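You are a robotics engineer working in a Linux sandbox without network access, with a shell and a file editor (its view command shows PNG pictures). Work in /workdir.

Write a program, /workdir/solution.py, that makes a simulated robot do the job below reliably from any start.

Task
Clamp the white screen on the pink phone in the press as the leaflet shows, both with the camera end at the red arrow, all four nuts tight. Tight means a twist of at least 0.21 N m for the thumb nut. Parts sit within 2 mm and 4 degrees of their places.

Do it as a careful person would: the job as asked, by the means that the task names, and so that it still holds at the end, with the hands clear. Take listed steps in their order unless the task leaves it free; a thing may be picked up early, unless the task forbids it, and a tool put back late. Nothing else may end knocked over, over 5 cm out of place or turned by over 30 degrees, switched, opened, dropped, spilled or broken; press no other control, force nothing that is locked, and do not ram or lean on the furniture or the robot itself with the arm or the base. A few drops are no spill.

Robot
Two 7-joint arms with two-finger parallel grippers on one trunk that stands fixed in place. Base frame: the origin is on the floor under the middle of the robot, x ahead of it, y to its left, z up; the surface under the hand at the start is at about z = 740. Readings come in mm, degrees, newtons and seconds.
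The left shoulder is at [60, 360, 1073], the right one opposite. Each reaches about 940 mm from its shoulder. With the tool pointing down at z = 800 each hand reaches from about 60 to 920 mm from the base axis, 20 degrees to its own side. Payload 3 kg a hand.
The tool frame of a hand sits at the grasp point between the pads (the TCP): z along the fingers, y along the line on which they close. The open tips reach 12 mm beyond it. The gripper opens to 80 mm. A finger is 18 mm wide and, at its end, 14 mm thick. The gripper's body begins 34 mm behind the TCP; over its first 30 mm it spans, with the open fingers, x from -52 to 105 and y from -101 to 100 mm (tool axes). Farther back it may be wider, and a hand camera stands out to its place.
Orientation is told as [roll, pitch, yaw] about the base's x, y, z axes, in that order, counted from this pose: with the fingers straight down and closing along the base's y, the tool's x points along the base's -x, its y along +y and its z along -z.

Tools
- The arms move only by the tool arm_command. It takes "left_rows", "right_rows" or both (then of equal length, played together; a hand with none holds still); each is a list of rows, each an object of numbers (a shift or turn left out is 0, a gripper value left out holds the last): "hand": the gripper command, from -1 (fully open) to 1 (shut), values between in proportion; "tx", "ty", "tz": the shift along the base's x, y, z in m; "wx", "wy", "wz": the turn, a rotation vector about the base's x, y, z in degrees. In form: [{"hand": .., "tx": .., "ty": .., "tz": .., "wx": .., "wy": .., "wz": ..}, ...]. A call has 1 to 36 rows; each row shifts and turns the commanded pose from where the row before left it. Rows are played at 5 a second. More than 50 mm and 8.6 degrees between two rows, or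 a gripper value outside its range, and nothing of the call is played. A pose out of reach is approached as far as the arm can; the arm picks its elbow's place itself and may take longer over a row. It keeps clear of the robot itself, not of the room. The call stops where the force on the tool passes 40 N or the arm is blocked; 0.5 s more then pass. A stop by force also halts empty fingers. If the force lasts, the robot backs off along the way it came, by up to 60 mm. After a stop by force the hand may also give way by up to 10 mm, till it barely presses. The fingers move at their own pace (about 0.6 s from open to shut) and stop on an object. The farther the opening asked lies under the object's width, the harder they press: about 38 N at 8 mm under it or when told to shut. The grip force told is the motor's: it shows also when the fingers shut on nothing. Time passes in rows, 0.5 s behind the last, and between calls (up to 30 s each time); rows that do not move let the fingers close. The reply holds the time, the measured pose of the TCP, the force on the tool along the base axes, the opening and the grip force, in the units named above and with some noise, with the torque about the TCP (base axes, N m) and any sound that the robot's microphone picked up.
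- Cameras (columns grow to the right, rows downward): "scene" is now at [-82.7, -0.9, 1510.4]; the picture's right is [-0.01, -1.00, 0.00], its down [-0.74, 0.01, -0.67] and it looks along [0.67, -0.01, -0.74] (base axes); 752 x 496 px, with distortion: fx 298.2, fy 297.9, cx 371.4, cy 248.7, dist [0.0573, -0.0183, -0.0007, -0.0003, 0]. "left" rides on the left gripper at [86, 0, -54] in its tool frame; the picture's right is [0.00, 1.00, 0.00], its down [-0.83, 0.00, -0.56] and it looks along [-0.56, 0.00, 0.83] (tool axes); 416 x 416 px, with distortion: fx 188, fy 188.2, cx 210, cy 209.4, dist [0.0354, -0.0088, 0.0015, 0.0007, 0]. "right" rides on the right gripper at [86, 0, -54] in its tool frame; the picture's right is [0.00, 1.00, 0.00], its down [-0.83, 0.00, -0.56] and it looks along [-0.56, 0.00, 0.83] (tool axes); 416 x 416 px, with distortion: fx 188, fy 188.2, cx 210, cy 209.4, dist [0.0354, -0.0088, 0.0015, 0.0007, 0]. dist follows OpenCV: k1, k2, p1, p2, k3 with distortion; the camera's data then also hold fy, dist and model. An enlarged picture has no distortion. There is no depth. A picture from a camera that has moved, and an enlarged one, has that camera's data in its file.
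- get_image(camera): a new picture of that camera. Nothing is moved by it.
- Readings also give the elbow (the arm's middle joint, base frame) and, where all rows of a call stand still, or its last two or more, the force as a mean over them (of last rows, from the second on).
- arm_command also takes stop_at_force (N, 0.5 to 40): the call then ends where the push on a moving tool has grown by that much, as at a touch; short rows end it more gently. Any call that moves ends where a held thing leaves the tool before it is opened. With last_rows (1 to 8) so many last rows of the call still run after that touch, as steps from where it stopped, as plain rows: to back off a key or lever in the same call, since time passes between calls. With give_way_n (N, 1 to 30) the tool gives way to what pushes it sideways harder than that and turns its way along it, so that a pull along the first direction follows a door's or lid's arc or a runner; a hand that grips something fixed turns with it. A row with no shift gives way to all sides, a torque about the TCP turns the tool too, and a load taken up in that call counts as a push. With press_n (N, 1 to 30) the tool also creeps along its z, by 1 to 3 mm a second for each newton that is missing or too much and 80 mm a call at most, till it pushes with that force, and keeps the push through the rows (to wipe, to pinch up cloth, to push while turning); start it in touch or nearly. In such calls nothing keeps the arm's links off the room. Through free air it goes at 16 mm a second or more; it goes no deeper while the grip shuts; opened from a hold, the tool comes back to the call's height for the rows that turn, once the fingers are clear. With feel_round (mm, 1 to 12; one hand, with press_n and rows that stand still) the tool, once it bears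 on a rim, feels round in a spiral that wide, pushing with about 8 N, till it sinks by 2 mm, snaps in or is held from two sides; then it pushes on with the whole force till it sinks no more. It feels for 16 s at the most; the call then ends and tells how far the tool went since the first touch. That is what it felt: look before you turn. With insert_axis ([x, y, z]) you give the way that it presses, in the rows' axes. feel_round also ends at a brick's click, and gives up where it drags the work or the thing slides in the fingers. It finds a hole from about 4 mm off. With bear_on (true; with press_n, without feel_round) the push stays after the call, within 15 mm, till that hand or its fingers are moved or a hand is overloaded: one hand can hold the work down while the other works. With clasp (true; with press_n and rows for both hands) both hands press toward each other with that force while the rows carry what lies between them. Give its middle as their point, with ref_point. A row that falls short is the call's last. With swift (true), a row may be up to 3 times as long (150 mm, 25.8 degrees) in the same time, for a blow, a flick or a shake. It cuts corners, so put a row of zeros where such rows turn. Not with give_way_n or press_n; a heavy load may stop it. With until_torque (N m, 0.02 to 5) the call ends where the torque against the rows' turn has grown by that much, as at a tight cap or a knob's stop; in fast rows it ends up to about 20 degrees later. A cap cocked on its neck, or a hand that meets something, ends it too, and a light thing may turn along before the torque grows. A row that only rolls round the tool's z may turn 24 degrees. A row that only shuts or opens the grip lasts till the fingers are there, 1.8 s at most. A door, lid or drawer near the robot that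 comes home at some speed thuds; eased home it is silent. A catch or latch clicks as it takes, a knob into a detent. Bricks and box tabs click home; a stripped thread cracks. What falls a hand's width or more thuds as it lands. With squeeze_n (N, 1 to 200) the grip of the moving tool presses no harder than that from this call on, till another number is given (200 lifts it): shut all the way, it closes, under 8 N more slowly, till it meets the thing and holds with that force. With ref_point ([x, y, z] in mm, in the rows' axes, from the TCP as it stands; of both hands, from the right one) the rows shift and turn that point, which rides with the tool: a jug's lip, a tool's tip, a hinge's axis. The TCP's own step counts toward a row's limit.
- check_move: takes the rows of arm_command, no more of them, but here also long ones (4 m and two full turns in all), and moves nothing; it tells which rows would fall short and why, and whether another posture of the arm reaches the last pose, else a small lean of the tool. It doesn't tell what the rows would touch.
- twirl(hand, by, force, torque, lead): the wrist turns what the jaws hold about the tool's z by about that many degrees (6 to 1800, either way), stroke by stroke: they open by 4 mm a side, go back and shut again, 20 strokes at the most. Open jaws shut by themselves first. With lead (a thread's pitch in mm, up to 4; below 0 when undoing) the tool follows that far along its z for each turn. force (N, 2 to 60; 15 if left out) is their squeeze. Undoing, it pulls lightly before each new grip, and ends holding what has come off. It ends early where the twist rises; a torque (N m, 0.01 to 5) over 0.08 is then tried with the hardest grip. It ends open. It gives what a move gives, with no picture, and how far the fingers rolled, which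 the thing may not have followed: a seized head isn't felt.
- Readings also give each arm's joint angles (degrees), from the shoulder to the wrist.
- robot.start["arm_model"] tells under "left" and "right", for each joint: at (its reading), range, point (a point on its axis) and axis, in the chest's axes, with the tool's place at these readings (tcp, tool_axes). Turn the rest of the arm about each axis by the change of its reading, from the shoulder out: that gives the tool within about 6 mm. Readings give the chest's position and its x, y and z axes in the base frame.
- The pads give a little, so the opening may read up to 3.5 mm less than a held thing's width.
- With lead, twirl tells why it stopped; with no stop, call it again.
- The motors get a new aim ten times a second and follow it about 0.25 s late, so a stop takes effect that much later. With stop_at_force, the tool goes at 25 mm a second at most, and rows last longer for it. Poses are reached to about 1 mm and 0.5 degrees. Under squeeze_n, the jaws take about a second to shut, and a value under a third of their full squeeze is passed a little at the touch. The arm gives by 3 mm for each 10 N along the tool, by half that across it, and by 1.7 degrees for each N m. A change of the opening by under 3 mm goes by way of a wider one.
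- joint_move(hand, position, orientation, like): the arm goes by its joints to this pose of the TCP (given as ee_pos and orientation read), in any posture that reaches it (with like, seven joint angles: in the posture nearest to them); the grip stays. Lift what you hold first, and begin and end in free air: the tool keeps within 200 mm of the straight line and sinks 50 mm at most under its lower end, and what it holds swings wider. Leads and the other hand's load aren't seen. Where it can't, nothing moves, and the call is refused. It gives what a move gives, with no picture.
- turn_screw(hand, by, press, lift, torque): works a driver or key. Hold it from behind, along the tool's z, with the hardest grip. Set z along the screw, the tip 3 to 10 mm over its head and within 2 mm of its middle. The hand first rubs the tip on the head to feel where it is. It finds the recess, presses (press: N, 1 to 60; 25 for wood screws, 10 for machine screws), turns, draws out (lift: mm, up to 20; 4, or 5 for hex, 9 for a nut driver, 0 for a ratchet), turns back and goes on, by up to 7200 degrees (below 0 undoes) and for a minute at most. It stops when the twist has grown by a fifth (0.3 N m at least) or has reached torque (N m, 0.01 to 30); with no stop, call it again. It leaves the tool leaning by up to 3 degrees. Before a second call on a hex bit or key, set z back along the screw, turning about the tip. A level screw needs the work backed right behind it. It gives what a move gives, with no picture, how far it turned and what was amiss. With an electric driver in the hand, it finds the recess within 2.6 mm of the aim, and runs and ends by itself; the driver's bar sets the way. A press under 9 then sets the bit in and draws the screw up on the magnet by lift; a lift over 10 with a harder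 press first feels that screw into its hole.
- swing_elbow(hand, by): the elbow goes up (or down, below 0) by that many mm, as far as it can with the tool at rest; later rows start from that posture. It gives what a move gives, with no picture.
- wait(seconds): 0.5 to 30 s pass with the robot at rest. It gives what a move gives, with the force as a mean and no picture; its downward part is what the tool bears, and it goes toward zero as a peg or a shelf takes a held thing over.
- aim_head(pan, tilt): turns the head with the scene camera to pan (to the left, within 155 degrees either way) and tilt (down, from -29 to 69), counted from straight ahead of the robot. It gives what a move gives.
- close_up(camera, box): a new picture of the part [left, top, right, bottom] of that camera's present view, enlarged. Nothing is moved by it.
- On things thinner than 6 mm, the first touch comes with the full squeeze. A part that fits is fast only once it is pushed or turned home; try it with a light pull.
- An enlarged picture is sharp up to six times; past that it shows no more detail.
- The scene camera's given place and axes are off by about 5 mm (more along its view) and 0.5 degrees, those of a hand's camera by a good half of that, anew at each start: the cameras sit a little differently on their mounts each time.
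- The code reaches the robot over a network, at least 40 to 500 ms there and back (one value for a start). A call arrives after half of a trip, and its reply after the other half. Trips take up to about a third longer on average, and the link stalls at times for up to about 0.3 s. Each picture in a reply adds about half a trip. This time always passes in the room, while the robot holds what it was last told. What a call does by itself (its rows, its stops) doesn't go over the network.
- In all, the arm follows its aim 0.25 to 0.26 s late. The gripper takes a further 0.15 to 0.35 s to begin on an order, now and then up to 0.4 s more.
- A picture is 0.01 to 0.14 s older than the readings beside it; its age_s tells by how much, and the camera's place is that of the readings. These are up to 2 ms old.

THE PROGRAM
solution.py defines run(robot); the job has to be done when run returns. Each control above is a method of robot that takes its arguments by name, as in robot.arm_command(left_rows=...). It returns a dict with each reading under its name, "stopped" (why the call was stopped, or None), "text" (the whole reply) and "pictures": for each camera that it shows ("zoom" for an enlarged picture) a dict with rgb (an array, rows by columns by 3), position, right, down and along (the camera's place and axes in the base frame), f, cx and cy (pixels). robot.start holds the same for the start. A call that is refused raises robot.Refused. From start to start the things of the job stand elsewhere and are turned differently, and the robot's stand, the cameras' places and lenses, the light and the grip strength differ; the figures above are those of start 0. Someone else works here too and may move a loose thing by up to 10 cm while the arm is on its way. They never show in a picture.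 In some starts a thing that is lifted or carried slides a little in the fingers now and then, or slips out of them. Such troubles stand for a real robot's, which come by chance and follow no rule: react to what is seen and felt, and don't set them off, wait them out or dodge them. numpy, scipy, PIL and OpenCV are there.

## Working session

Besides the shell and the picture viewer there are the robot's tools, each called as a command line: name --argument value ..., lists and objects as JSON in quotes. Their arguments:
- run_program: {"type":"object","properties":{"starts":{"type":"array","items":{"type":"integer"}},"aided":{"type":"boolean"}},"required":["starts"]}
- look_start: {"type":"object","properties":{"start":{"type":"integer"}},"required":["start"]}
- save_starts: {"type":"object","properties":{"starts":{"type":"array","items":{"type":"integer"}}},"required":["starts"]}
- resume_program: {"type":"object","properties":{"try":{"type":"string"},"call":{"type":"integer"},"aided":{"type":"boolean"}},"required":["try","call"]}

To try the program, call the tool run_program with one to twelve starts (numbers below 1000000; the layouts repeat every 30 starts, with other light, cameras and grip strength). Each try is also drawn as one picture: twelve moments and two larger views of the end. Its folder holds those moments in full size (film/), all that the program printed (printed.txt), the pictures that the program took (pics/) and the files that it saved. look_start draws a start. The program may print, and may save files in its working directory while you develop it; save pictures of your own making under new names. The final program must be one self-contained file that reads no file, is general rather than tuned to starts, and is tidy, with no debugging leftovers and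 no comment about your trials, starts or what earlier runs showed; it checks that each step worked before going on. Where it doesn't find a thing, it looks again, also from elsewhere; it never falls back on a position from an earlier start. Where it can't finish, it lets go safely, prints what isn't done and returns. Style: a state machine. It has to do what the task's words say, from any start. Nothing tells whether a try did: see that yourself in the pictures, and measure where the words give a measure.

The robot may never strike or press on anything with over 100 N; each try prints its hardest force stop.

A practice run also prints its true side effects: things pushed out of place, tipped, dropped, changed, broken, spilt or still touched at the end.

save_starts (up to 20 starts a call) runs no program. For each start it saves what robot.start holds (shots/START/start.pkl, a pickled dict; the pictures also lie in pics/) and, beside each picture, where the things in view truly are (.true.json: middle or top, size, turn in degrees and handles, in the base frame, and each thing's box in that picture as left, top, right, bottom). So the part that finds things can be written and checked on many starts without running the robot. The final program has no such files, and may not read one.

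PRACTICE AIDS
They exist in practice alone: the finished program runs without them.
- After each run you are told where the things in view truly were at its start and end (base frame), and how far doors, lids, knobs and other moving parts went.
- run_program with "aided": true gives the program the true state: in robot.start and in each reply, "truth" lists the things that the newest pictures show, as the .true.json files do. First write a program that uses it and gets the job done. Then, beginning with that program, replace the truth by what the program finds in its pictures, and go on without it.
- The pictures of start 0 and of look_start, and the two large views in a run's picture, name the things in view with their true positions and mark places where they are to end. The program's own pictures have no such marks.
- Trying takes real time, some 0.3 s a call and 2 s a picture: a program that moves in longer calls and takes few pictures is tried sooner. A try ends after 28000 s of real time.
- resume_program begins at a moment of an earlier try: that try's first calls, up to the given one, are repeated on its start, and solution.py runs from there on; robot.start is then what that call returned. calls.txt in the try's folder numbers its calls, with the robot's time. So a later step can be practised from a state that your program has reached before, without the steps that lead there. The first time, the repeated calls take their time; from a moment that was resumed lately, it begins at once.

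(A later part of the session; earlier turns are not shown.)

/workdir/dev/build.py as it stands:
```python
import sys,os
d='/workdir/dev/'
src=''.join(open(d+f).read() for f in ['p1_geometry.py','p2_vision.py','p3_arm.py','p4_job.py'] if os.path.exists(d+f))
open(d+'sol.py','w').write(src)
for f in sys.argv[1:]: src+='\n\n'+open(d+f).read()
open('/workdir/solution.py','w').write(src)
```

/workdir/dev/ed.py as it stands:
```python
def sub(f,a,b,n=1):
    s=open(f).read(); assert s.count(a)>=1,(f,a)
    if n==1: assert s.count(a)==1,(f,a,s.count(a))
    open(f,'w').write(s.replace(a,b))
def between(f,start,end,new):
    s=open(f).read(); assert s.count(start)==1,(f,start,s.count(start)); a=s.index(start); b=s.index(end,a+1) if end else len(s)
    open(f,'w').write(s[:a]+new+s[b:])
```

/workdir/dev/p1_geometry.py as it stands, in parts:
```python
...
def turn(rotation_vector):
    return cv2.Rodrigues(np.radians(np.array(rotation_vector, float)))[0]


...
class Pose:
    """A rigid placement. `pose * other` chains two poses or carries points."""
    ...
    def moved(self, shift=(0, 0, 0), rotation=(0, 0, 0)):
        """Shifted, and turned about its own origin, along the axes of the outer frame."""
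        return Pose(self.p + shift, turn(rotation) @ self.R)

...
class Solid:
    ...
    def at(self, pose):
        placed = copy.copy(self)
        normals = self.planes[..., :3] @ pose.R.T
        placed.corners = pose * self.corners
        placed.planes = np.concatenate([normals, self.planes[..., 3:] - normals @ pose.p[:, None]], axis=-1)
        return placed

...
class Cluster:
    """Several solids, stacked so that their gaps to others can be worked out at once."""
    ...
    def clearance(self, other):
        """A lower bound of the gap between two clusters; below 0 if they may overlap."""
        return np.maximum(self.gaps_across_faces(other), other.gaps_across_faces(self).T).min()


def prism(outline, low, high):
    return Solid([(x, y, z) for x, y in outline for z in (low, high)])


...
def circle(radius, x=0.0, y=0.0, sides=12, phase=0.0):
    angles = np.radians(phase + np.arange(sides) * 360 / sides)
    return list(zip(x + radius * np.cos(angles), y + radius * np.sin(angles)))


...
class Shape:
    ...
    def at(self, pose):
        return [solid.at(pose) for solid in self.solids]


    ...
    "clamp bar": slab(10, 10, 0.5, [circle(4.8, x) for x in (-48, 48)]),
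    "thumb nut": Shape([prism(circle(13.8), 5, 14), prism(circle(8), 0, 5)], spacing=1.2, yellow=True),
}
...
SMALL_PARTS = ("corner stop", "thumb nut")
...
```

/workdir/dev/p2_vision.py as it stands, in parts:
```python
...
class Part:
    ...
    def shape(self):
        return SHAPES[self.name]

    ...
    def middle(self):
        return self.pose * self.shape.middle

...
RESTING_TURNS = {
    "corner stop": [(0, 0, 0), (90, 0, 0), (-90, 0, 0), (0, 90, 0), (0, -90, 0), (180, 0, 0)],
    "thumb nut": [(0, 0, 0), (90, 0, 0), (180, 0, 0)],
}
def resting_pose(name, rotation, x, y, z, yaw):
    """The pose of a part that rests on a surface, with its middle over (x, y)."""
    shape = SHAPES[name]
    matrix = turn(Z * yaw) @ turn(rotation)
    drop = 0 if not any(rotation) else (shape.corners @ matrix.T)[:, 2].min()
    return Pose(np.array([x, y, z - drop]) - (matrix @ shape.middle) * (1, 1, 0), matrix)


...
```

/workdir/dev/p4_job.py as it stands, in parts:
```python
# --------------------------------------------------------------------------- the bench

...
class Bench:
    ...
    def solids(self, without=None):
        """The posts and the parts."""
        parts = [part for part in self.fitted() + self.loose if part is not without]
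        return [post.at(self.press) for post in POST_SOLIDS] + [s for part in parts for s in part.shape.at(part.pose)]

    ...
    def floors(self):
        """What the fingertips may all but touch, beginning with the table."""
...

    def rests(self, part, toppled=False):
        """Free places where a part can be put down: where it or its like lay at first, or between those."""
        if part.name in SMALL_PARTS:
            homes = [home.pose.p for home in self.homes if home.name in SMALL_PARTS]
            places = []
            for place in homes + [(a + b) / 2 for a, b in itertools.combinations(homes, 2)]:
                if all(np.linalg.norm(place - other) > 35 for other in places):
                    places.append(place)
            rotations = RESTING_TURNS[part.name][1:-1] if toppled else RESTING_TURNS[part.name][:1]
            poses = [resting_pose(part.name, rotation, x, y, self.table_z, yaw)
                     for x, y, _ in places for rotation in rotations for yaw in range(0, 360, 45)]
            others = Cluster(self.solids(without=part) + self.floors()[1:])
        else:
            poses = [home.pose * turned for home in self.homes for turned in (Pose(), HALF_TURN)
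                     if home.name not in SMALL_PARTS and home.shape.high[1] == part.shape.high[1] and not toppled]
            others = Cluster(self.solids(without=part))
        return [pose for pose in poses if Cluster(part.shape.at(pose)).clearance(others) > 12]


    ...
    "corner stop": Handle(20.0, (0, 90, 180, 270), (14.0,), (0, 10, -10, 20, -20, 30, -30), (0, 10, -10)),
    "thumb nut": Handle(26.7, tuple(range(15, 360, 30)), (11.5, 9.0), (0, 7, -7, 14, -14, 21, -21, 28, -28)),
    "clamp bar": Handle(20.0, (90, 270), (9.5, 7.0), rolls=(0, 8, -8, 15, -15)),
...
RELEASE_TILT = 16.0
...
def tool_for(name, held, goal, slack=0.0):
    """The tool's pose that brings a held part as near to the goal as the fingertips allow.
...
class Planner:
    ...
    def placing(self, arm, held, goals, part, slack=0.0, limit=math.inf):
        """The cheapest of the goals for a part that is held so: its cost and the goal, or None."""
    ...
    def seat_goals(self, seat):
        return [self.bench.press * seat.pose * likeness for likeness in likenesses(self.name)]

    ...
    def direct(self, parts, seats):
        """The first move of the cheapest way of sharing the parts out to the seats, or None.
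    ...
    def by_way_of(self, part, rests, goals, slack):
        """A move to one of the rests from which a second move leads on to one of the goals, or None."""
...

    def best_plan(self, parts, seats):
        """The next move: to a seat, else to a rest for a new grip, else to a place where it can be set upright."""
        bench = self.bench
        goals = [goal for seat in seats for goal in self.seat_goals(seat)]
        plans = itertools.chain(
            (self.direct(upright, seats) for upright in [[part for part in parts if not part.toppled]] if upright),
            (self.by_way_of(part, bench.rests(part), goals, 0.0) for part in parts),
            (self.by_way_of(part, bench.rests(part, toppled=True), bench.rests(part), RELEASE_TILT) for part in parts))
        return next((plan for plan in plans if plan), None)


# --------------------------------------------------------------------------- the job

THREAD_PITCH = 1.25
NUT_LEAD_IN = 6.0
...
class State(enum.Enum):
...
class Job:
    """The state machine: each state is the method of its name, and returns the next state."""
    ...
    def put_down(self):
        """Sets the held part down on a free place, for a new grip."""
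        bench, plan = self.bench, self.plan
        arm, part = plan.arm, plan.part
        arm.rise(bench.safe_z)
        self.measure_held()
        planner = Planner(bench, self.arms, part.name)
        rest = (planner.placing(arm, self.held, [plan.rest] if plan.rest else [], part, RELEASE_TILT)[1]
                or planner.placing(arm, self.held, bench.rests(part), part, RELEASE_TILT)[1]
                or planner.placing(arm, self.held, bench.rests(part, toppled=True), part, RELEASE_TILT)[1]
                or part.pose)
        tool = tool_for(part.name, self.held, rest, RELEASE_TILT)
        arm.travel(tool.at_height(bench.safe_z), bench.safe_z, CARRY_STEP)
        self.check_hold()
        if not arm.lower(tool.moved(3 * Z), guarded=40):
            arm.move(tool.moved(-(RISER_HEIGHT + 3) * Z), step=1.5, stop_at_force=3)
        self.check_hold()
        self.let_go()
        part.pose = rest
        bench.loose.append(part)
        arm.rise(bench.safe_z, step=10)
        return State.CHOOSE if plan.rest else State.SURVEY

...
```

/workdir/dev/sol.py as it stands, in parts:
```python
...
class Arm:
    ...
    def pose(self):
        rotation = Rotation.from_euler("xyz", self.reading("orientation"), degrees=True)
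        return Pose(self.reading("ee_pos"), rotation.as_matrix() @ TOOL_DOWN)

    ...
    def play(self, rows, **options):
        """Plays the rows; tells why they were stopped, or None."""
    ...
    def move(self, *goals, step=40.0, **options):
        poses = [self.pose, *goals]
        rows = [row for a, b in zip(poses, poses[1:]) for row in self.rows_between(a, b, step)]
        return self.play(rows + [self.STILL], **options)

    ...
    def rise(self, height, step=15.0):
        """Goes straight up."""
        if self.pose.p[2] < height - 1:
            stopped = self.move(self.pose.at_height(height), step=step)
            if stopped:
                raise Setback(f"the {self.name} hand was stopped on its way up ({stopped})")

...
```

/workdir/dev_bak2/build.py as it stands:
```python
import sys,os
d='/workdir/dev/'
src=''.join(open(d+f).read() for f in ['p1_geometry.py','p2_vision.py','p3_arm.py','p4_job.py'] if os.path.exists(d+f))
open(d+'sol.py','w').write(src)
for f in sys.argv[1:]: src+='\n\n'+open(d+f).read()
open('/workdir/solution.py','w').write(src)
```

```bash
cd /workdir/dev; cat > e4.py <<'E'
from ed import *
f='p1_geometry.py'
sub(f,'prism(circle(13.8), 5, 14), prism(circle(8), 0, 5)','prism(circle(13.8, phase=15), 5, 14), prism(circle(8, phase=15), 0, 5)')
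f='p4_job.py'
sub(f,'tuple(range(15, 360, 30))','tuple(range(0, 360, 30))')
between(f,'        if part.name in SMALL_PARTS:\n            homes =','        else:\n            poses = [home','''        if part.name in SMALL_PARTS:
            others = Cluster(self.solids(without=part) + self.floors()[1:])
            homes = [home.pose.p for home in self.homes if home.name in SMALL_PARTS]
            spots = [(a + b) / 2 for a, b in itertools.combinations_with_replacement(homes, 2)]
            spots.sort(key=lambda spot: -Cluster(part.shape.at(Pose(spot))).clearance(others))
            places = []
            for spot in spots:
                if len(places) < 7 and all(np.linalg.norm(spot - place) > 45 for place in places):
                    places.append(spot)
            rotations = RESTING_TURNS[part.name][1:-1] if toppled else RESTING_TURNS[part.name][:1]
            poses = [resting_pose(part.name, rotation, x, y, self.table_z, yaw)
                     for x, y, _ in places for rotation in rotations for yaw in range(0, 360, 45)]
''')
E
python3 e4.py; python3 build.py dbg.py; timeout 550 python3 -u t_plan.py "range(2,10)" 0 | sed -E 's/\|pad.*\|bar [^|]*\|/|..|/'
```

```text
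corner stop (-90, 0, 0) [628. -64. 750.]
thumb nut (180, 0, 0) [581. -92. 747.]
2 18 stop l0.7|stop l0.8|stop r2.9 L10|stop l11.4 L44 REST t0|stop r0.7|..|nut r2.8 L7|nut r0.3|nut r0.4|no hand has room and reach to take the thumb nut to its seat
corner stop (90, 0, 0) [447. 114. 750.]
thumb nut (180, 0, 0) [544.  61. 747.]
3 70 stop l0.8|stop l1.5|stop r5.5 L14|stop r10.7 REST t90|stop r9.1 L50 REST t0|stop r0.0|..|nut r0.4|nut r0.4|nut r0.8|nut r19.4 L50 REST t90|nut r11.1 L50 REST t0|nut l1.0
corner stop (180, 0, 0) [386. -27. 755.]
thumb nut (180, 0, 0) [433. -43. 747.]
4 25 stop l0.7|stop r1.0|stop l2.6 L10|stop l18.2 L50 REST t90|stop l10.1 L50 REST t0|stop r0.9|..|nut r0.4|nut r0.7|nut r1.3|no hand has room and reach to take the thumb nut to its seat
corner stop (180, 0, 0) [ 729. -293.  755.]
thumb nut (180, 0, 0) [ 469. -199.  747.]
5 1 stop l0.7|stop r1.0|stop r2.8 L10|no hand has room and reach to take the corner stop to its seat
corner stop (0, 90, 0) [480.  17. 750.]
thumb nut (90, 0, 0) [526.  16. 753.]
6 51 stop r0.7|stop r0.0|stop l5.4|stop l11.3 REST t90|stop l9.1 L50 REST t0|stop l0.0|..|nut r3.2 L7|nut r0.3|nut l1.4|nut l19.1 L44 REST t90|nut l11.3 L50 REST t0|nut r1.0
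corner stop (0, -90, 0) [547.   5. 750.]
thumb nut (180, 0, 0) [539. -89. 747.]
7 19 stop l0.7|stop l0.4|stop r0.7|stop r11.5 REST t90|stop l9.5 L50 REST t0|stop r0.7|..|nut r0.3|nut r0.3|nut r0.4|no hand has room and reach to take the thumb nut to its seat
corner stop (-90, 0, 0) [ 593. -163.  750.]
thumb nut (90, 0, 0) [507. -37. 753.]
8 28 stop r0.7|stop l0.8|stop r1.7|stop r10.2 REST t90|stop r10.9 L50 REST t0|stop l2.1|..|nut r0.3|nut r0.4|nut r3.7|nut r12.3 L50 REST t0|nut r1.7
corner stop (180, 0, 0) [416.  44. 755.]
thumb nut (180, 0, 0) [ 439. -141.  747.]
9 58 stop r0.7|stop l0.7|stop l0.7|stop l17.8 L50 REST t90|stop l9.5 L50 REST t0|stop r0.7|..|nut r0.4|nut r0.4|nut r0.4|nut r20.2 L50 REST t90|nut r10.4 L50 REST t0|nut r0.4
```

```bash
cd /workdir/dev; cat > e5.py <<'E'
from ed import *
f='p4_job.py'
sub(f,'''    def rests(self, part, toppled=False):
        """Free places where a part can be put down: where it or its like lay at first, or between those."""''','''    def rests(self, part, tilt=0):
        """Free poses with this tilt for putting a part down: where its like lay at first, or between those."""''')
sub(f,'''            rotations = RESTING_TURNS[part.name][1:-1] if toppled else RESTING_TURNS[part.name][:1]
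''','''            rotations = [rotation for rotation in RESTING_TURNS[part.name] if np.abs(rotation).max() == tilt]
''')
sub(f,'part.shape.high[1] and not toppled]','part.shape.high[1] and tilt == 0]')
between(f,'    def best_plan(','# ------------------------------------------------------------------------'+'--- the job','''    def best_plan(self, parts, seats):
        """The next move: to a seat, else to a rest from which the fewest further moves are needed; or None."""
        upright = [part for part in parts if not part.toppled]
        if upright and (plan := self.direct(upright, seats)):
            return plan
        seated = [goal for seat in seats for goal in self.seat_goals(seat)]
        for tilt, part in itertools.product((0, 90, 180), parts):
            goals, slack = (self.bench.rests(part, tilt - 90), RELEASE_TILT) if tilt else (seated, 0.0)
            if plan := self.by_way_of(part, self.bench.rests(part, tilt), goals, slack):
                return plan
        return None


''')
between(f,'        rest = (planner.placing(','        tool = tool_for(part.name, self.held, rest','''        choices = [[plan.rest] if plan.rest else []] + [bench.rests(part, tilt) for tilt in (0, 90, 180)]
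        rests = (planner.placing(arm, self.held, rests, part, RELEASE_TILT)[1] for rests in choices)
        rest = next((rest for rest in rests if rest), part.pose)
''')
E
python3 e5.py; cat > x8.py <<'E'
_drops={'corner stop':[(0,35),(0,-22),(0,0)],'black pad':[(0,0)],'phone':[(0,8)],'screen':[(5,0)],'clamp bar':[(0,0)],'thumb nut':[(0,35)]}
_grasp=Job.grasp
def _g(self):
    p=self.plan; d=_drops.get(p.part.name)
    if not d or p.part.toppled or getattr(p.part,'again',0) or not p.seat: return _grasp(self)
    roll,pitch=d.pop(0); arm=p.arm; rise=arm.rise
    def r(h,step=15):
        arm.rise=rise
        arm.move(arm.pose.moved(55*Z)*Pose(R=turn(Y*pitch)@turn(X*roll)),step=10)
        arm.play([{'hand':1-(arm.opening+5)/40},arm.STILL,arm.STILL,{'hand':1},arm.STILL,arm.STILL]); print('# FORCED DROP',p.part.name)
        rise(h,step)
    arm.rise=r
    return _grasp(self)
Job.grasp=_g
_look=Job.look_for
def _l(self,name,place):
    r=_look(self,name,place)
    key=name.split()[-1] if name!='phone' else 'body'
    print('# truth',[(t['centre'],t['yaw'],t.get('tilt')) for t in self.link.readings.get('truth',[]) if key in t['name'] and np.hypot(*(np.array(t['centre'][:2])-place[:2]))<110])
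    if r: print('# middle',self.bench.loose[-1].middle.round(1))
    return r
Job.look_for=_l
_run=Job.run_nut_down
def _r(self): return State.FINISH
Job.run_nut_down=_r
E
python3 build.py dbg.py x8.py; timeout 200 python3 -u t_plan.py "[2,5]" 0 | sed -E 's/\|pad.*\|bar [^|]*\|/|..|/'
```

```text
corner stop (-90, 0, 0) [628. -64. 750.]
thumb nut (180, 0, 0) [581. -92. 747.]
2 91 stop l0.7|stop l0.8|stop r2.9 L10|stop l11.4 L44 REST t0|stop r0.7|..|nut r2.8 L7|nut r0.3|nut r0.4|nut r11.3 REST t180|nut r19.4 L50 REST t90|nut r13.3 L50 REST t0|nut l3.3
corner stop (180, 0, 0) [ 729. -293.  755.]
thumb nut (180, 0, 0) [ 469. -199.  747.]
5 2 stop l0.7|stop r1.0|stop r2.8 L10|no hand has room and reach to take the corner stop to its seat
```

run_program --starts '[5,6]' --aided true

```text
start 5: the program ran to its end; ended at 435 s after 173 calls; force stops 0; side effects: none; picture: runs/024_start5/film.png
truly, at the start (base frame, mm): corner stop middle [409.0, -171.0, 755.0], turned 65.0 degrees; corner stop middle [432.0, -90.0, 755.0], turned 14.0 degrees; corner stop middle [510.0, -144.0, 755.0], turned 16.0 degrees; corner stop middle [727.0, -291.0, 755.0], turned 61.0 degrees; black rubber pad middle [416.0, 95.0, 757.0], turned -91.0 degrees; pink phone body middle [516.0, 93.0, 759.0], turned -91.0 degrees; white phone screen middle [616.0, 91.0, 756.0], turned -91.0 degrees; red rubber pad middle [423.0, -327.0, 757.0], turned -85.0 degrees; pressure plate middle [518.0, -319.0, 760.0], turned -85.0 degrees; clamp bar middle [593.0, -313.0, 760.0], turned -85.0 degrees; clamp bar middle [648.0, -309.0, 760.0], turned -85.0 degrees; thumb nut middle [410.0, -38.0, 747.0], turned 179.0 degrees; thumb nut middle [467.0, -35.0, 747.0],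 turned -53.0 degrees; thumb nut middle [505.0, -96.0, 747.0], turned -30.0 degrees; thumb nut middle [467.0, -198.0, 747.0], turned 7.0 degrees; press parts board middle [523.0, -319.0, 747.0], turned -85.0 degrees
truly, at the end (base frame, mm): corner stop middle [646.0, -56.0, 764.0], turned 0.0 degrees; corner stop middle [425.0, -109.0, 751.0], turned 5.0 degrees; corner stop middle [646.0, -184.0, 764.0], turned -90.0 degrees; corner stop middle [584.0, -184.0, 764.0], turned 180.0 degrees; black rubber pad middle [416.0, 95.0, 757.0], turned -91.0 degrees; pink phone body middle [516.0, 93.0, 759.0], turned -91.0 degrees; white phone screen middle [616.0, 91.0, 756.0], turned -91.0 degrees; red rubber pad middle [423.0, -327.0, 757.0], turned -85.0 degrees; pressure plate middle [518.0, -319.0, 760.0], turned -85.0 degrees; clamp bar middle [593.0, -313.0, 760.0], turned -85.0 degrees; clamp bar middle [648.0, -309.0, 760.0], turned -85.0 degrees; thumb nut middle [410.0, -38.0, 747.0], turned 179.0 degrees; thumb nut middle [467.0, -35.0, 747.0], turned -53.0 degrees; thumb nut middle [505.0, -96.0, 747.0], turned -30.0 degrees; thumb nut middle [467.0, -198.0, 747.0], turned 7.0 degrees; press parts board middle [523.0, -319.0, 747.0], turned -85.0 degrees

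start 6: the program ran to its end; ended at 766 s after 338 calls; force stops 0; side effects: none; picture: runs/024_start6/film.png
truly, at the start (base frame, mm): corner stop middle [770.0, 105.0, 755.0], turned -101.0 degrees; corner stop middle [476.0, 26.0, 755.0], turned 153.0 degrees; corner stop middle [431.0, -17.0, 755.0], turned -117.0 degrees; corner stop middle [410.0, -211.0, 755.0], turned -150.0 degrees; black rubber pad middle [490.0, 135.0, 757.0], turned -90.0 degrees; pink phone body middle [590.0, 135.0, 759.0], turned -90.0 degrees; white phone screen middle [690.0, 135.0, 756.0], turned -90.0 degrees; red rubber pad middle [494.0, -282.0, 757.0], turned -92.0 degrees; pressure plate middle [589.0, -285.0, 760.0], turned -92.0 degrees; clamp bar middle [664.0, -288.0, 760.0], turned -92.0 degrees; clamp bar middle [719.0, -290.0, 760.0], turned -92.0 degrees; thumb nut middle [522.0, 25.0, 747.0], turned -103.0 degrees; thumb nut middle [550.0, -43.0, 747.0], turned 55.0 degrees; thumb nut middle [563.0, -126.0, 747.0], turned -106.0 degrees; thumb nut middle [511.0, -137.0, 747.0], turned 118.0 degrees; press parts board middle [594.0, -286.0, 747.0], turned -92.0 degrees
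truly, at the end (base frame, mm): corner stop middle [634.0, -134.0, 764.0], turned -180.0 degrees; corner stop middle [634.0, -6.0, 764.0], turned 90.0 degrees; corner stop middle [696.0, -134.0, 764.0], turned -90.0 degrees; corner stop middle [144.0, -87.0, 56.0], turned 73.0 degrees; black rubber pad middle [490.0, 135.0, 757.0], turned -90.0 degrees; pink phone body middle [590.0, 135.0, 759.0], turned -90.0 degrees; white phone screen middle [690.0, 135.0, 756.0], turned -90.0 degrees; red rubber pad middle [494.0, -282.0, 757.0], turned -92.0 degrees; pressure plate middle [589.0, -285.0, 760.0], turned -92.0 degrees; clamp bar middle [664.0, -288.0, 760.0], turned -92.0 degrees; clamp bar middle [719.0, -290.0, 760.0], turned -92.0 degrees; thumb nut middle [522.0, 25.0, 747.0], turned -103.0 degrees; thumb nut middle [553.0, -43.0, 747.0], turned 47.0 degrees; thumb nut middle [563.0, -126.0, 747.0], turned -106.0 degrees; thumb nut middle [511.0, -137.0, 747.0], turned 118.0 degrees; press parts board middle [594.0, -286.0, 747.0], turned -92.0 degrees
```

```bash
cd /workdir/dev; for s in 5 6; do echo "--- $s"; grep -E '^(Setback|Not|The|setb|Trace|  File|[A-Za-z]*Error|# (FORCED|truth|middle|found|plan.*rest \[))' ../runs/024_start$s/printed.txt | cut -c1-170; done
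```

```text
--- 5
# FORCED DROP corner stop
Setback in GRASP: the corner stop is not in the fingers
# truth [([409.0, -171.0, 755.0], 65.0, 0), ([425.0, -109.0, 751.0], 5.0, 105), ([510.0, -144.0, 755.0], 16.0, 0)]
# FORCED DROP corner stop
Setback in GRASP: the corner stop is not in the fingers
# found corner stop [ 417.7 -176.   749.6] yaw 53.8 tilt 90.0 q1.00
# truth [([405.0, -167.0, 750.0], 54.0, 90), ([425.0, -109.0, 751.0], 5.0, 105), ([510.0, -144.0, 755.0], 16.0, 0)]
# middle [ 404.9 -166.6  749.6]
# FORCED DROP corner stop
Setback in GRASP: the corner stop is not in the fingers
# found corner stop [ 509.3 -144.6  739.6] yaw 16.7 tilt 0.0 q1.00
# truth [([405.0, -167.0, 750.0], 54.0, 90), ([425.0, -109.0, 751.0], 5.0, 105), ([509.0, -145.0, 755.0], 16.0, 0)]
# middle [ 509.3 -144.6  755.4]
# plan right corner stop [ 418. -176.  750.] cost 12.42 wrist -114 lean [-26. -36.   0.] seat None rest [ 409.36735864 -170.54727325  739.60406115]
# plan right corner stop [ 425. -122.  750.] cost 10.18 wrist -64 lean [-0.  0.  0.] seat None rest [ 432.06541787 -141.47193931  749.60406115]
Setback in APPROACH: the corner stop is not where it was
# found corner stop [419.6 -94.1 753.9] yaw 5.2 tilt 105.0 q1.00
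# truth [([425.0, -109.0, 751.0], 5.0, 105)]
# middle [ 424.7 -108.5  749.8]
Setback in CHOOSE: no hand has room and reach to take the corner stop to its seat
Setback in CHOOSE: no hand has room and reach to take the corner stop to its seat
Setback in CHOOSE: no hand has room and reach to take the corner stop to its seat
Setback in CHOOSE: no hand has room and reach to take the corner stop to its seat
Setback in CHOOSE: no hand has room and reach to take the corner stop to its seat
Setback in CHOOSE: no hand has room and reach to take the corner stop to its seat
Setback in CHOOSE: no hand has room and reach to take the corner stop to its seat
Setback in CHOOSE: no hand has room and reach to take the corner stop to its seat
Not done: 1 x corner stop not fitted, 1 x black pad not fitted, 1 x phone not fitted, 1 x screen not fitted, 1 x red pad not fitted, 1 x pressure plate not fitted, 2 x cl
setbacks 12
--- 6
# FORCED DROP corner stop
Setback in GRASP: the corner stop is not in the fingers
# found corner stop [ 398.8 -228.2  750.4] yaw -37.2 tilt 90.0 q0.95
# truth [([408.0, -216.0, 750.0], -37.0, 90)]
# middle [ 408.4 -215.6  750.4]
# FORCED DROP corner stop
Setback in GRASP: the corner stop is not in the fingers
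# found corner stop [507.4 -41.8 750.4] yaw -177.3 tilt 90.0 q0.77
# truth [([476.0, 26.0, 755.0], 153.0, 0), ([507.0, -56.0, 750.0], -178.0, 90)]
# middle [508.1 -57.5 750.4]
# FORCED DROP corner stop
Setback in GRASP: the corner stop is not in the fingers
# found corner stop [478.7  26.5 742.6] yaw 161.2 tilt 3.6 q0.89
# truth [([479.0, 27.0, 755.0], 156.0, 0), ([507.0, -56.0, 750.0], -178.0, 90)]
# middle [479.7  26.4 758.4]
# plan right corner stop [ 399. -228.  750.] cost 10.7 wrist -30 lean [-35.  27.   0.] seat None rest [431.14917651 -15.0429344  740.36740204]
Setback in PUT_DOWN: the corner stop is not in the fingers
# truth [([507.0, -56.0, 750.0], -178.0, 90)]
# plan left corner stop [507. -42. 750.] cost 15.39 wrist -44 lean [-0. -0.  0.] seat None rest [431.14917651   0.7570656  750.36740204]
# plan left corner stop [431.   1. 750.] cost 9.26 wrist -45 lean [50.  0.  0.] seat None rest [431.14917651 -15.0429344  740.36740204]
Setback in APPROACH: the corner stop is not where it was
# found corner stop [429.9 -15.  740.4] yaw -88.5 tilt 0.0 q1.00
# truth [([430.0, -15.0, 755.0], -88.0, 0)]
# middle [429.9 -15.  756.2]
# truth [([634.0, -134.0, 764.0], -180.0, 0), ([634.0, -6.0, 764.0], 90.0, 0), ([696.0, -134.0, 764.0], -90.0, 0)]
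# truth []
# truth []
# truth []
# truth []
# truth []
# truth []
# truth []
Setback in SEARCH: no corner stop is in sight
# truth [([634.0, -134.0, 764.0], -180.0, 0), ([634.0, -6.0, 764.0], 90.0, 0), ([696.0, -134.0, 764.0], -90.0, 0)]
# truth []
# truth []
# truth []
# truth []
# truth []
# truth []
# truth []
Setback in SEARCH: no corner stop is in sight
# truth [([634.0, -134.0, 764.0], -180.0, 0), ([634.0, -6.0, 764.0], 90.0, 0), ([696.0, -134.0, 764.0], -90.0, 0)]
# truth []
# truth []
# truth []
# truth []
# truth []
# truth []
# truth []
Setback in SEARCH: no corner stop is in sight
Not done: 1 x corner stop not fitted, 1 x black pad not fitted, 1 x phone not fitted, 1 x screen not fitted, 1 x red pad not fitted, 1 x pressure plate not fitted, 2 x cl
setbacks 14
```

```bash
cd /workdir; f=runs/024_start6/printed.txt; n=$(grep -n 'Setback in PUT_DOWN' $f | cut -d: -f1); sed -n "$((n-22)),$((n+3))p" $f | cut -c1-215; echo; n=$(grep -n 'lean \[50' $f | cut -d: -f1); sed -n "$((n)),$((n+26))p" $f | cut -c1-200;  echo; f=runs/024_start5/printed.txt; n=$(grep -n 'lean \[-26' $f | cut -d: -f1); sed -n "$((n+5)),$((n+26))p" $f | cut -c1-200
```

```text
== choose [389s real, 83 cpu]
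# plan right corner stop [ 399. -228.  750.] cost 10.7 wrist -30 lean [-35.  27.   0.] seat None rest [431.14917651 -15.0429344  740.36740204]
== approach [392s real, 86 cpu]
   arm_c l  311.3 [449.4, 459.5, 1019.7] [-0.2, 0.3, 0.1] F [0.8, -0.3, 1.1] Tz 0.0 w 30.5 0.1 j7 -12.6  
   joint l  312.3 [450.0, 460.3, 1020.3] [-0.1, 0.3, 0.0] F [0.8, 0.3, -0.4] Tz 0.01 w 30.5 0.0 j7 -10.4  
   arm_c r  313.5 [449.8, -460.1, 1020.1] [-0.2, -0.2, 0.1] F [0.8, 0.2, 0.2] Tz 0.02 w 30.2 0.1 j7 -9.8  
   arm_c r  317.3 [410.7, -212.2, 862.6] [-0.2, 44.2, 52.8] F [1.4, 0.4, -0.4] Tz -0.02 w 30.2 0.0 j7 -9.4  
  [shot 33]
# high corner stop [ 399.6 -228.4  753.5] yaw -37.5 tilt 90.0 q0.95
   arm_c r  319.3 [411.7, -213.5, 807.2] [0.1, 43.8, 52.4] F [-0.2, -0.4, 0.4] Tz 0.01 w 30.2 0.0 j7 -6.7  
   arm_c r {'stop_at_force': 7} 321.3 [411.5, -213.7, 788.2] [0.1, 43.8, 52.4] F [-0.7, 0.0, 0.3] Tz -0.04 w 30.2 0.1 j7 -5.8  
  [shot 34]
# low corner stop [ 399.6 -228.5  754.2] yaw -37.6 tilt 90.8 q0.77
== grasp [408s real, 86 cpu]
   arm_c r {'stop_at_force': 7} 323.9 [411.2, -212.8, 763.1] [-3.5, 45.0, 50.1] F [-0.3, 0.6, -0.1] Tz -0.02 w 30.2 0.2 j7 -1.9  
   arm_c r {'squeeze_n': 200} 325.3 [411.2, -212.7, 764.1] [-3.5, 44.9, 50.1] F [0.3, 0.6, 3.9] Tz -0.01 w 19.1 35.0 j7 -1.9  
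   arm_c r  328.5 [410.7, -212.3, 862.3] [-3.5, 45.0, 50.1] F [0.1, -0.1, -0.1] Tz 0.0 w 18.9 35.6 j7 -6.8  
== put_down [416s real, 86 cpu]
   arm_c r  329.5 [410.5, -212.1, 863.0] [-3.5, 45.0, 50.1] F [0.3, -0.2, 0.0] Tz -0.01 w 18.9 34.8 j7 -6.8  
  [shot 35]
# held corner stop [0.2 1.3 0.1] yaw -0.2 tilt 0.1 q1.00
   arm_c r  334.2 [432.5, -20.6, 863.2] [0.1, -29.8, 90.2] F [0.0, 0.4, -0.6] Tz -0.01 w 10.6 34.6 j7 -107.4  
Setback in PUT_DOWN: the corner stop is not in the fingers
== recover [426s real, 87 cpu]
   arm_c r  335.6 [432.5, -20.7, 863.2] [0.1, -29.8, 90.2] F [-0.6, -0.1, -0.4] Tz -0.01 w 20.7 0.1 j7 -107.3  ['heard: thud']
== look_nearby [428s real, 87 cpu]

# plan left corner stop [431.   1. 750.] cost 9.26 wrist -45 lean [50.  0.  0.] seat None rest [431.14917651 -15.0429344  740.36740204]
== approach [516s real, 105 cpu]
   arm_c l  397.8 [432.2, -22.6, 863.4] [-0.2, -0.2, -90.1] F [0.1, -0.1, 0.3] Tz -0.01 w 30.4 0.1 j7 -39.0  
   arm_c l  400.4 [430.2, -14.6, 864.1] [0.0, 50.0, -90.0] F [0.1, -0.1, 0.0] Tz 0.03 w 30.4 0.0 j7 -21.4  
  [shot 42]
# high corner stop [431.5  -0.7 754.8] yaw 179.4 tilt 90.0 q0.95
   arm_c l  402.5 [431.0, -17.3, 808.5] [-0.1, 50.1, -90.9] F [0.2, -0.5, -0.3] Tz -0.03 w 30.4 0.0 j7 -19.8  
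   arm_c l {'stop_at_force': 7} 404.5 [431.1, -16.4, 788.4] [-0.2, 49.7, -91.0] F [0.0, -0.3, -0.4] Tz 0.01 w 30.4 0.0 j7 -19.2  
  [shot 43]
# low corner stop [431.3  -0.4 754.7] yaw 179.4 tilt 91.0 q0.82
== grasp [530s real, 106 cpu]
   arm_c l {'stop_at_force': 7} 407.2 [432.0, -16.1, 760.9] [-3.3, 50.9, -93.0] F [0.0, 0.0, -0.9] Tz 0.01 w 30.4 0.2 j7 -20.1  
   arm_c l {'squeeze_n': 200} 408.8 [432.0, -16.1, 761.0] [-4.0, 50.9, -93.6] F [0.2, -0.1, 0.7] Tz -0.03 w 19.7 35.0 j7 -20.6  
   arm_c l  412.2 [432.3, -16.2, 863.5] [-4.1, 50.9, -93.6] F [0.8, 0.0, -1.1] Tz -0.03 w 19.7 34.9 j7 -23.8  
== put_down [543s real, 106 cpu]
  [shot 44]
# held corner stop [0.1 2.7 0.4] yaw 0.1 tilt 1.9 q1.00
   arm_c l  417.7 [425.5, -14.5, 862.9] [0.3, -24.6, -0.2] F [0.3, -0.4, 1.0] Tz -0.02 w 19.7 34.8 j7 97.8  
   arm_c l  419.7 [426.9, -14.7, 803.4] [0.2, -25.1, -0.3] F [-0.2, 0.9, -0.2] Tz 0.02 w 19.7 35.3 j7 110.9  
   arm_c l {'stop_at_force': 7} 422.7 [425.9, -14.9, 762.7] [0.2, -25.1, -0.3] F [0.1, 0.7, 0.1] Tz 0.01 w 19.7 34.7 j7 118.3  
   arm_c l {'stop_at_force': 3} 424.3 [426.1, -14.7, 759.3] [0.2, -25.2, -0.2] F [1.2, -0.2, 0.0] Tz -0.01 w 19.7 35.0 j7 118.1 row 5 (left hand): the force on the tool changed by as much as was asked
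   arm_c l  425.8 [426.1, -14.7, 759.3] [0.2, -25.2, 0.2] F [0.4, -0.5, -0.1] Tz 0.0 w 30.4 0.1 j7 118.1  
   arm_c l  429.2 [425.9, -14.9, 863.6] [0.2, -25.1, 0.3] F [-0.3, -0.3, 0.0] Tz 0.03 w 30.4 0.1 j7 95.7  
== choose [573s real, 106 cpu]
# plan left corner stop [431. -15. 740.] cost 0.23 wrist -135 lean [ 0. -0.  0.] seat [-64.  31.  -5.] rest None
== approach [574s real, 107 cpu]
   arm_c l  430.7 [425.9, -15.0, 863.7] [0.2, -25.2, 0.2] F [0.3, 0.9, -0.3] Tz 0.02 w 30.4 0.0 j7 95.7  

# high corner stop [ 417.3 -176.2  752.4] yaw 53.9 tilt 90.0 q0.81
   arm_c r  321.5 [400.7, -164.6, 806.7] [-0.1, 43.9, 143.8] F [-0.3, -0.5, 0.8] Tz 0.0 w 30.4 0.0 j7 -29.6  
   arm_c r {'stop_at_force': 7} 323.6 [402.4, -164.4, 786.2] [-0.1, 43.9, 143.8] F [1.0, 0.3, 0.8] Tz 0.01 w 30.4 0.0 j7 -27.1  
  [shot 35]
# low corner stop [ 417.8 -176.3  752.1] yaw 54.2 tilt 90.1 q0.69
== grasp [420s real, 94 cpu]
   arm_c r {'stop_at_force': 7} 326.3 [401.5, -164.9, 762.5] [-0.9, 44.3, 143.7] F [1.2, -0.1, -0.3] Tz 0.0 w 30.4 0.0 j7 -20.9  
   arm_c r {'squeeze_n': 200} 327.9 [401.4, -164.9, 762.6] [-0.9, 44.3, 143.7] F [0.4, 0.8, 0.5] Tz -0.02 w 18.6 31.8 j7 -20.9  
   arm_c r  331.2 [401.7, -164.5, 861.8] [-0.9, 44.3, 143.7] F [0.0, 0.6, -0.7] Tz 0.0 w 18.6 32.1 j7 -36.0  
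== put_down [429s real, 94 cpu]
  [shot 36]
# held corner stop [-0.2 -0.2 -0.5] yaw -0.3 tilt 0.6 q0.96
   arm_c r  337.2 [405.7, -174.7, 862.1] [0.0, -30.6, 45.1] F [0.7, 0.0, -0.4] Tz 0.0 w 18.6 32.0 j7 65.5  
   arm_c r  339.0 [406.3, -174.0, 807.7] [0.1, -30.1, 45.1] F [-0.1, -0.1, 0.5] Tz -0.04 w 18.6 32.0 j7 69.1  
   arm_c r {'stop_at_force': 7} 341.7 [406.3, -173.1, 767.7] [-0.3, -30.4, 45.8] F [-0.3, 0.3, -0.3] Tz -0.02 w 18.6 32.6 j7 69.7  
   arm_c r {'stop_at_force': 3} 343.3 [406.4, -173.4, 764.8] [-0.3, -30.4, 45.8] F [1.1, 0.3, -0.3] Tz 0.01 w 18.6 31.6 j7 69.6 row 5 (right hand): the force on the tool changed by as much as was aske
   arm_c r  344.6 [406.4, -173.5, 764.8] [-0.4, -30.4, 45.8] F [-0.6, -0.5, -0.4] Tz -0.01 w 29.9 0.1 j7 69.6  
   arm_c r  347.8 [405.6, -173.5, 861.9] [-0.3, -30.4, 45.8] F [0.7, 0.0, 0.3] Tz 0.02 w 29.9 0.0 j7 64.3  
== choose [451s real, 95 cpu]
# plan right corner stop [ 409. -171.  740.] cost 1.7 wrist -17 lean [ 0. -0.  0.] seat [-64.  31.  -5.] rest None
== approach [451s real, 95 cpu]
   arm_c r  349.2 [405.6, -173.6, 861.9] [-0.3, -30.4, 45.8] F [0.2, 0.2, 0.2] Tz -0.02 w 29.9 0.2 j7 64.3  
```

```bash
cd /workdir; wc -l dev/p*.py; ls runs | tail -8
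```

```text
  310 dev/p1_geometry.py
  547 dev/p2_vision.py
  283 dev/p3_arm.py
  892 dev/p4_job.py
 2032 total
019_start0
020_start2
021_start2
022_start2
023_start3
023_start4
024_start5
024_start6
```

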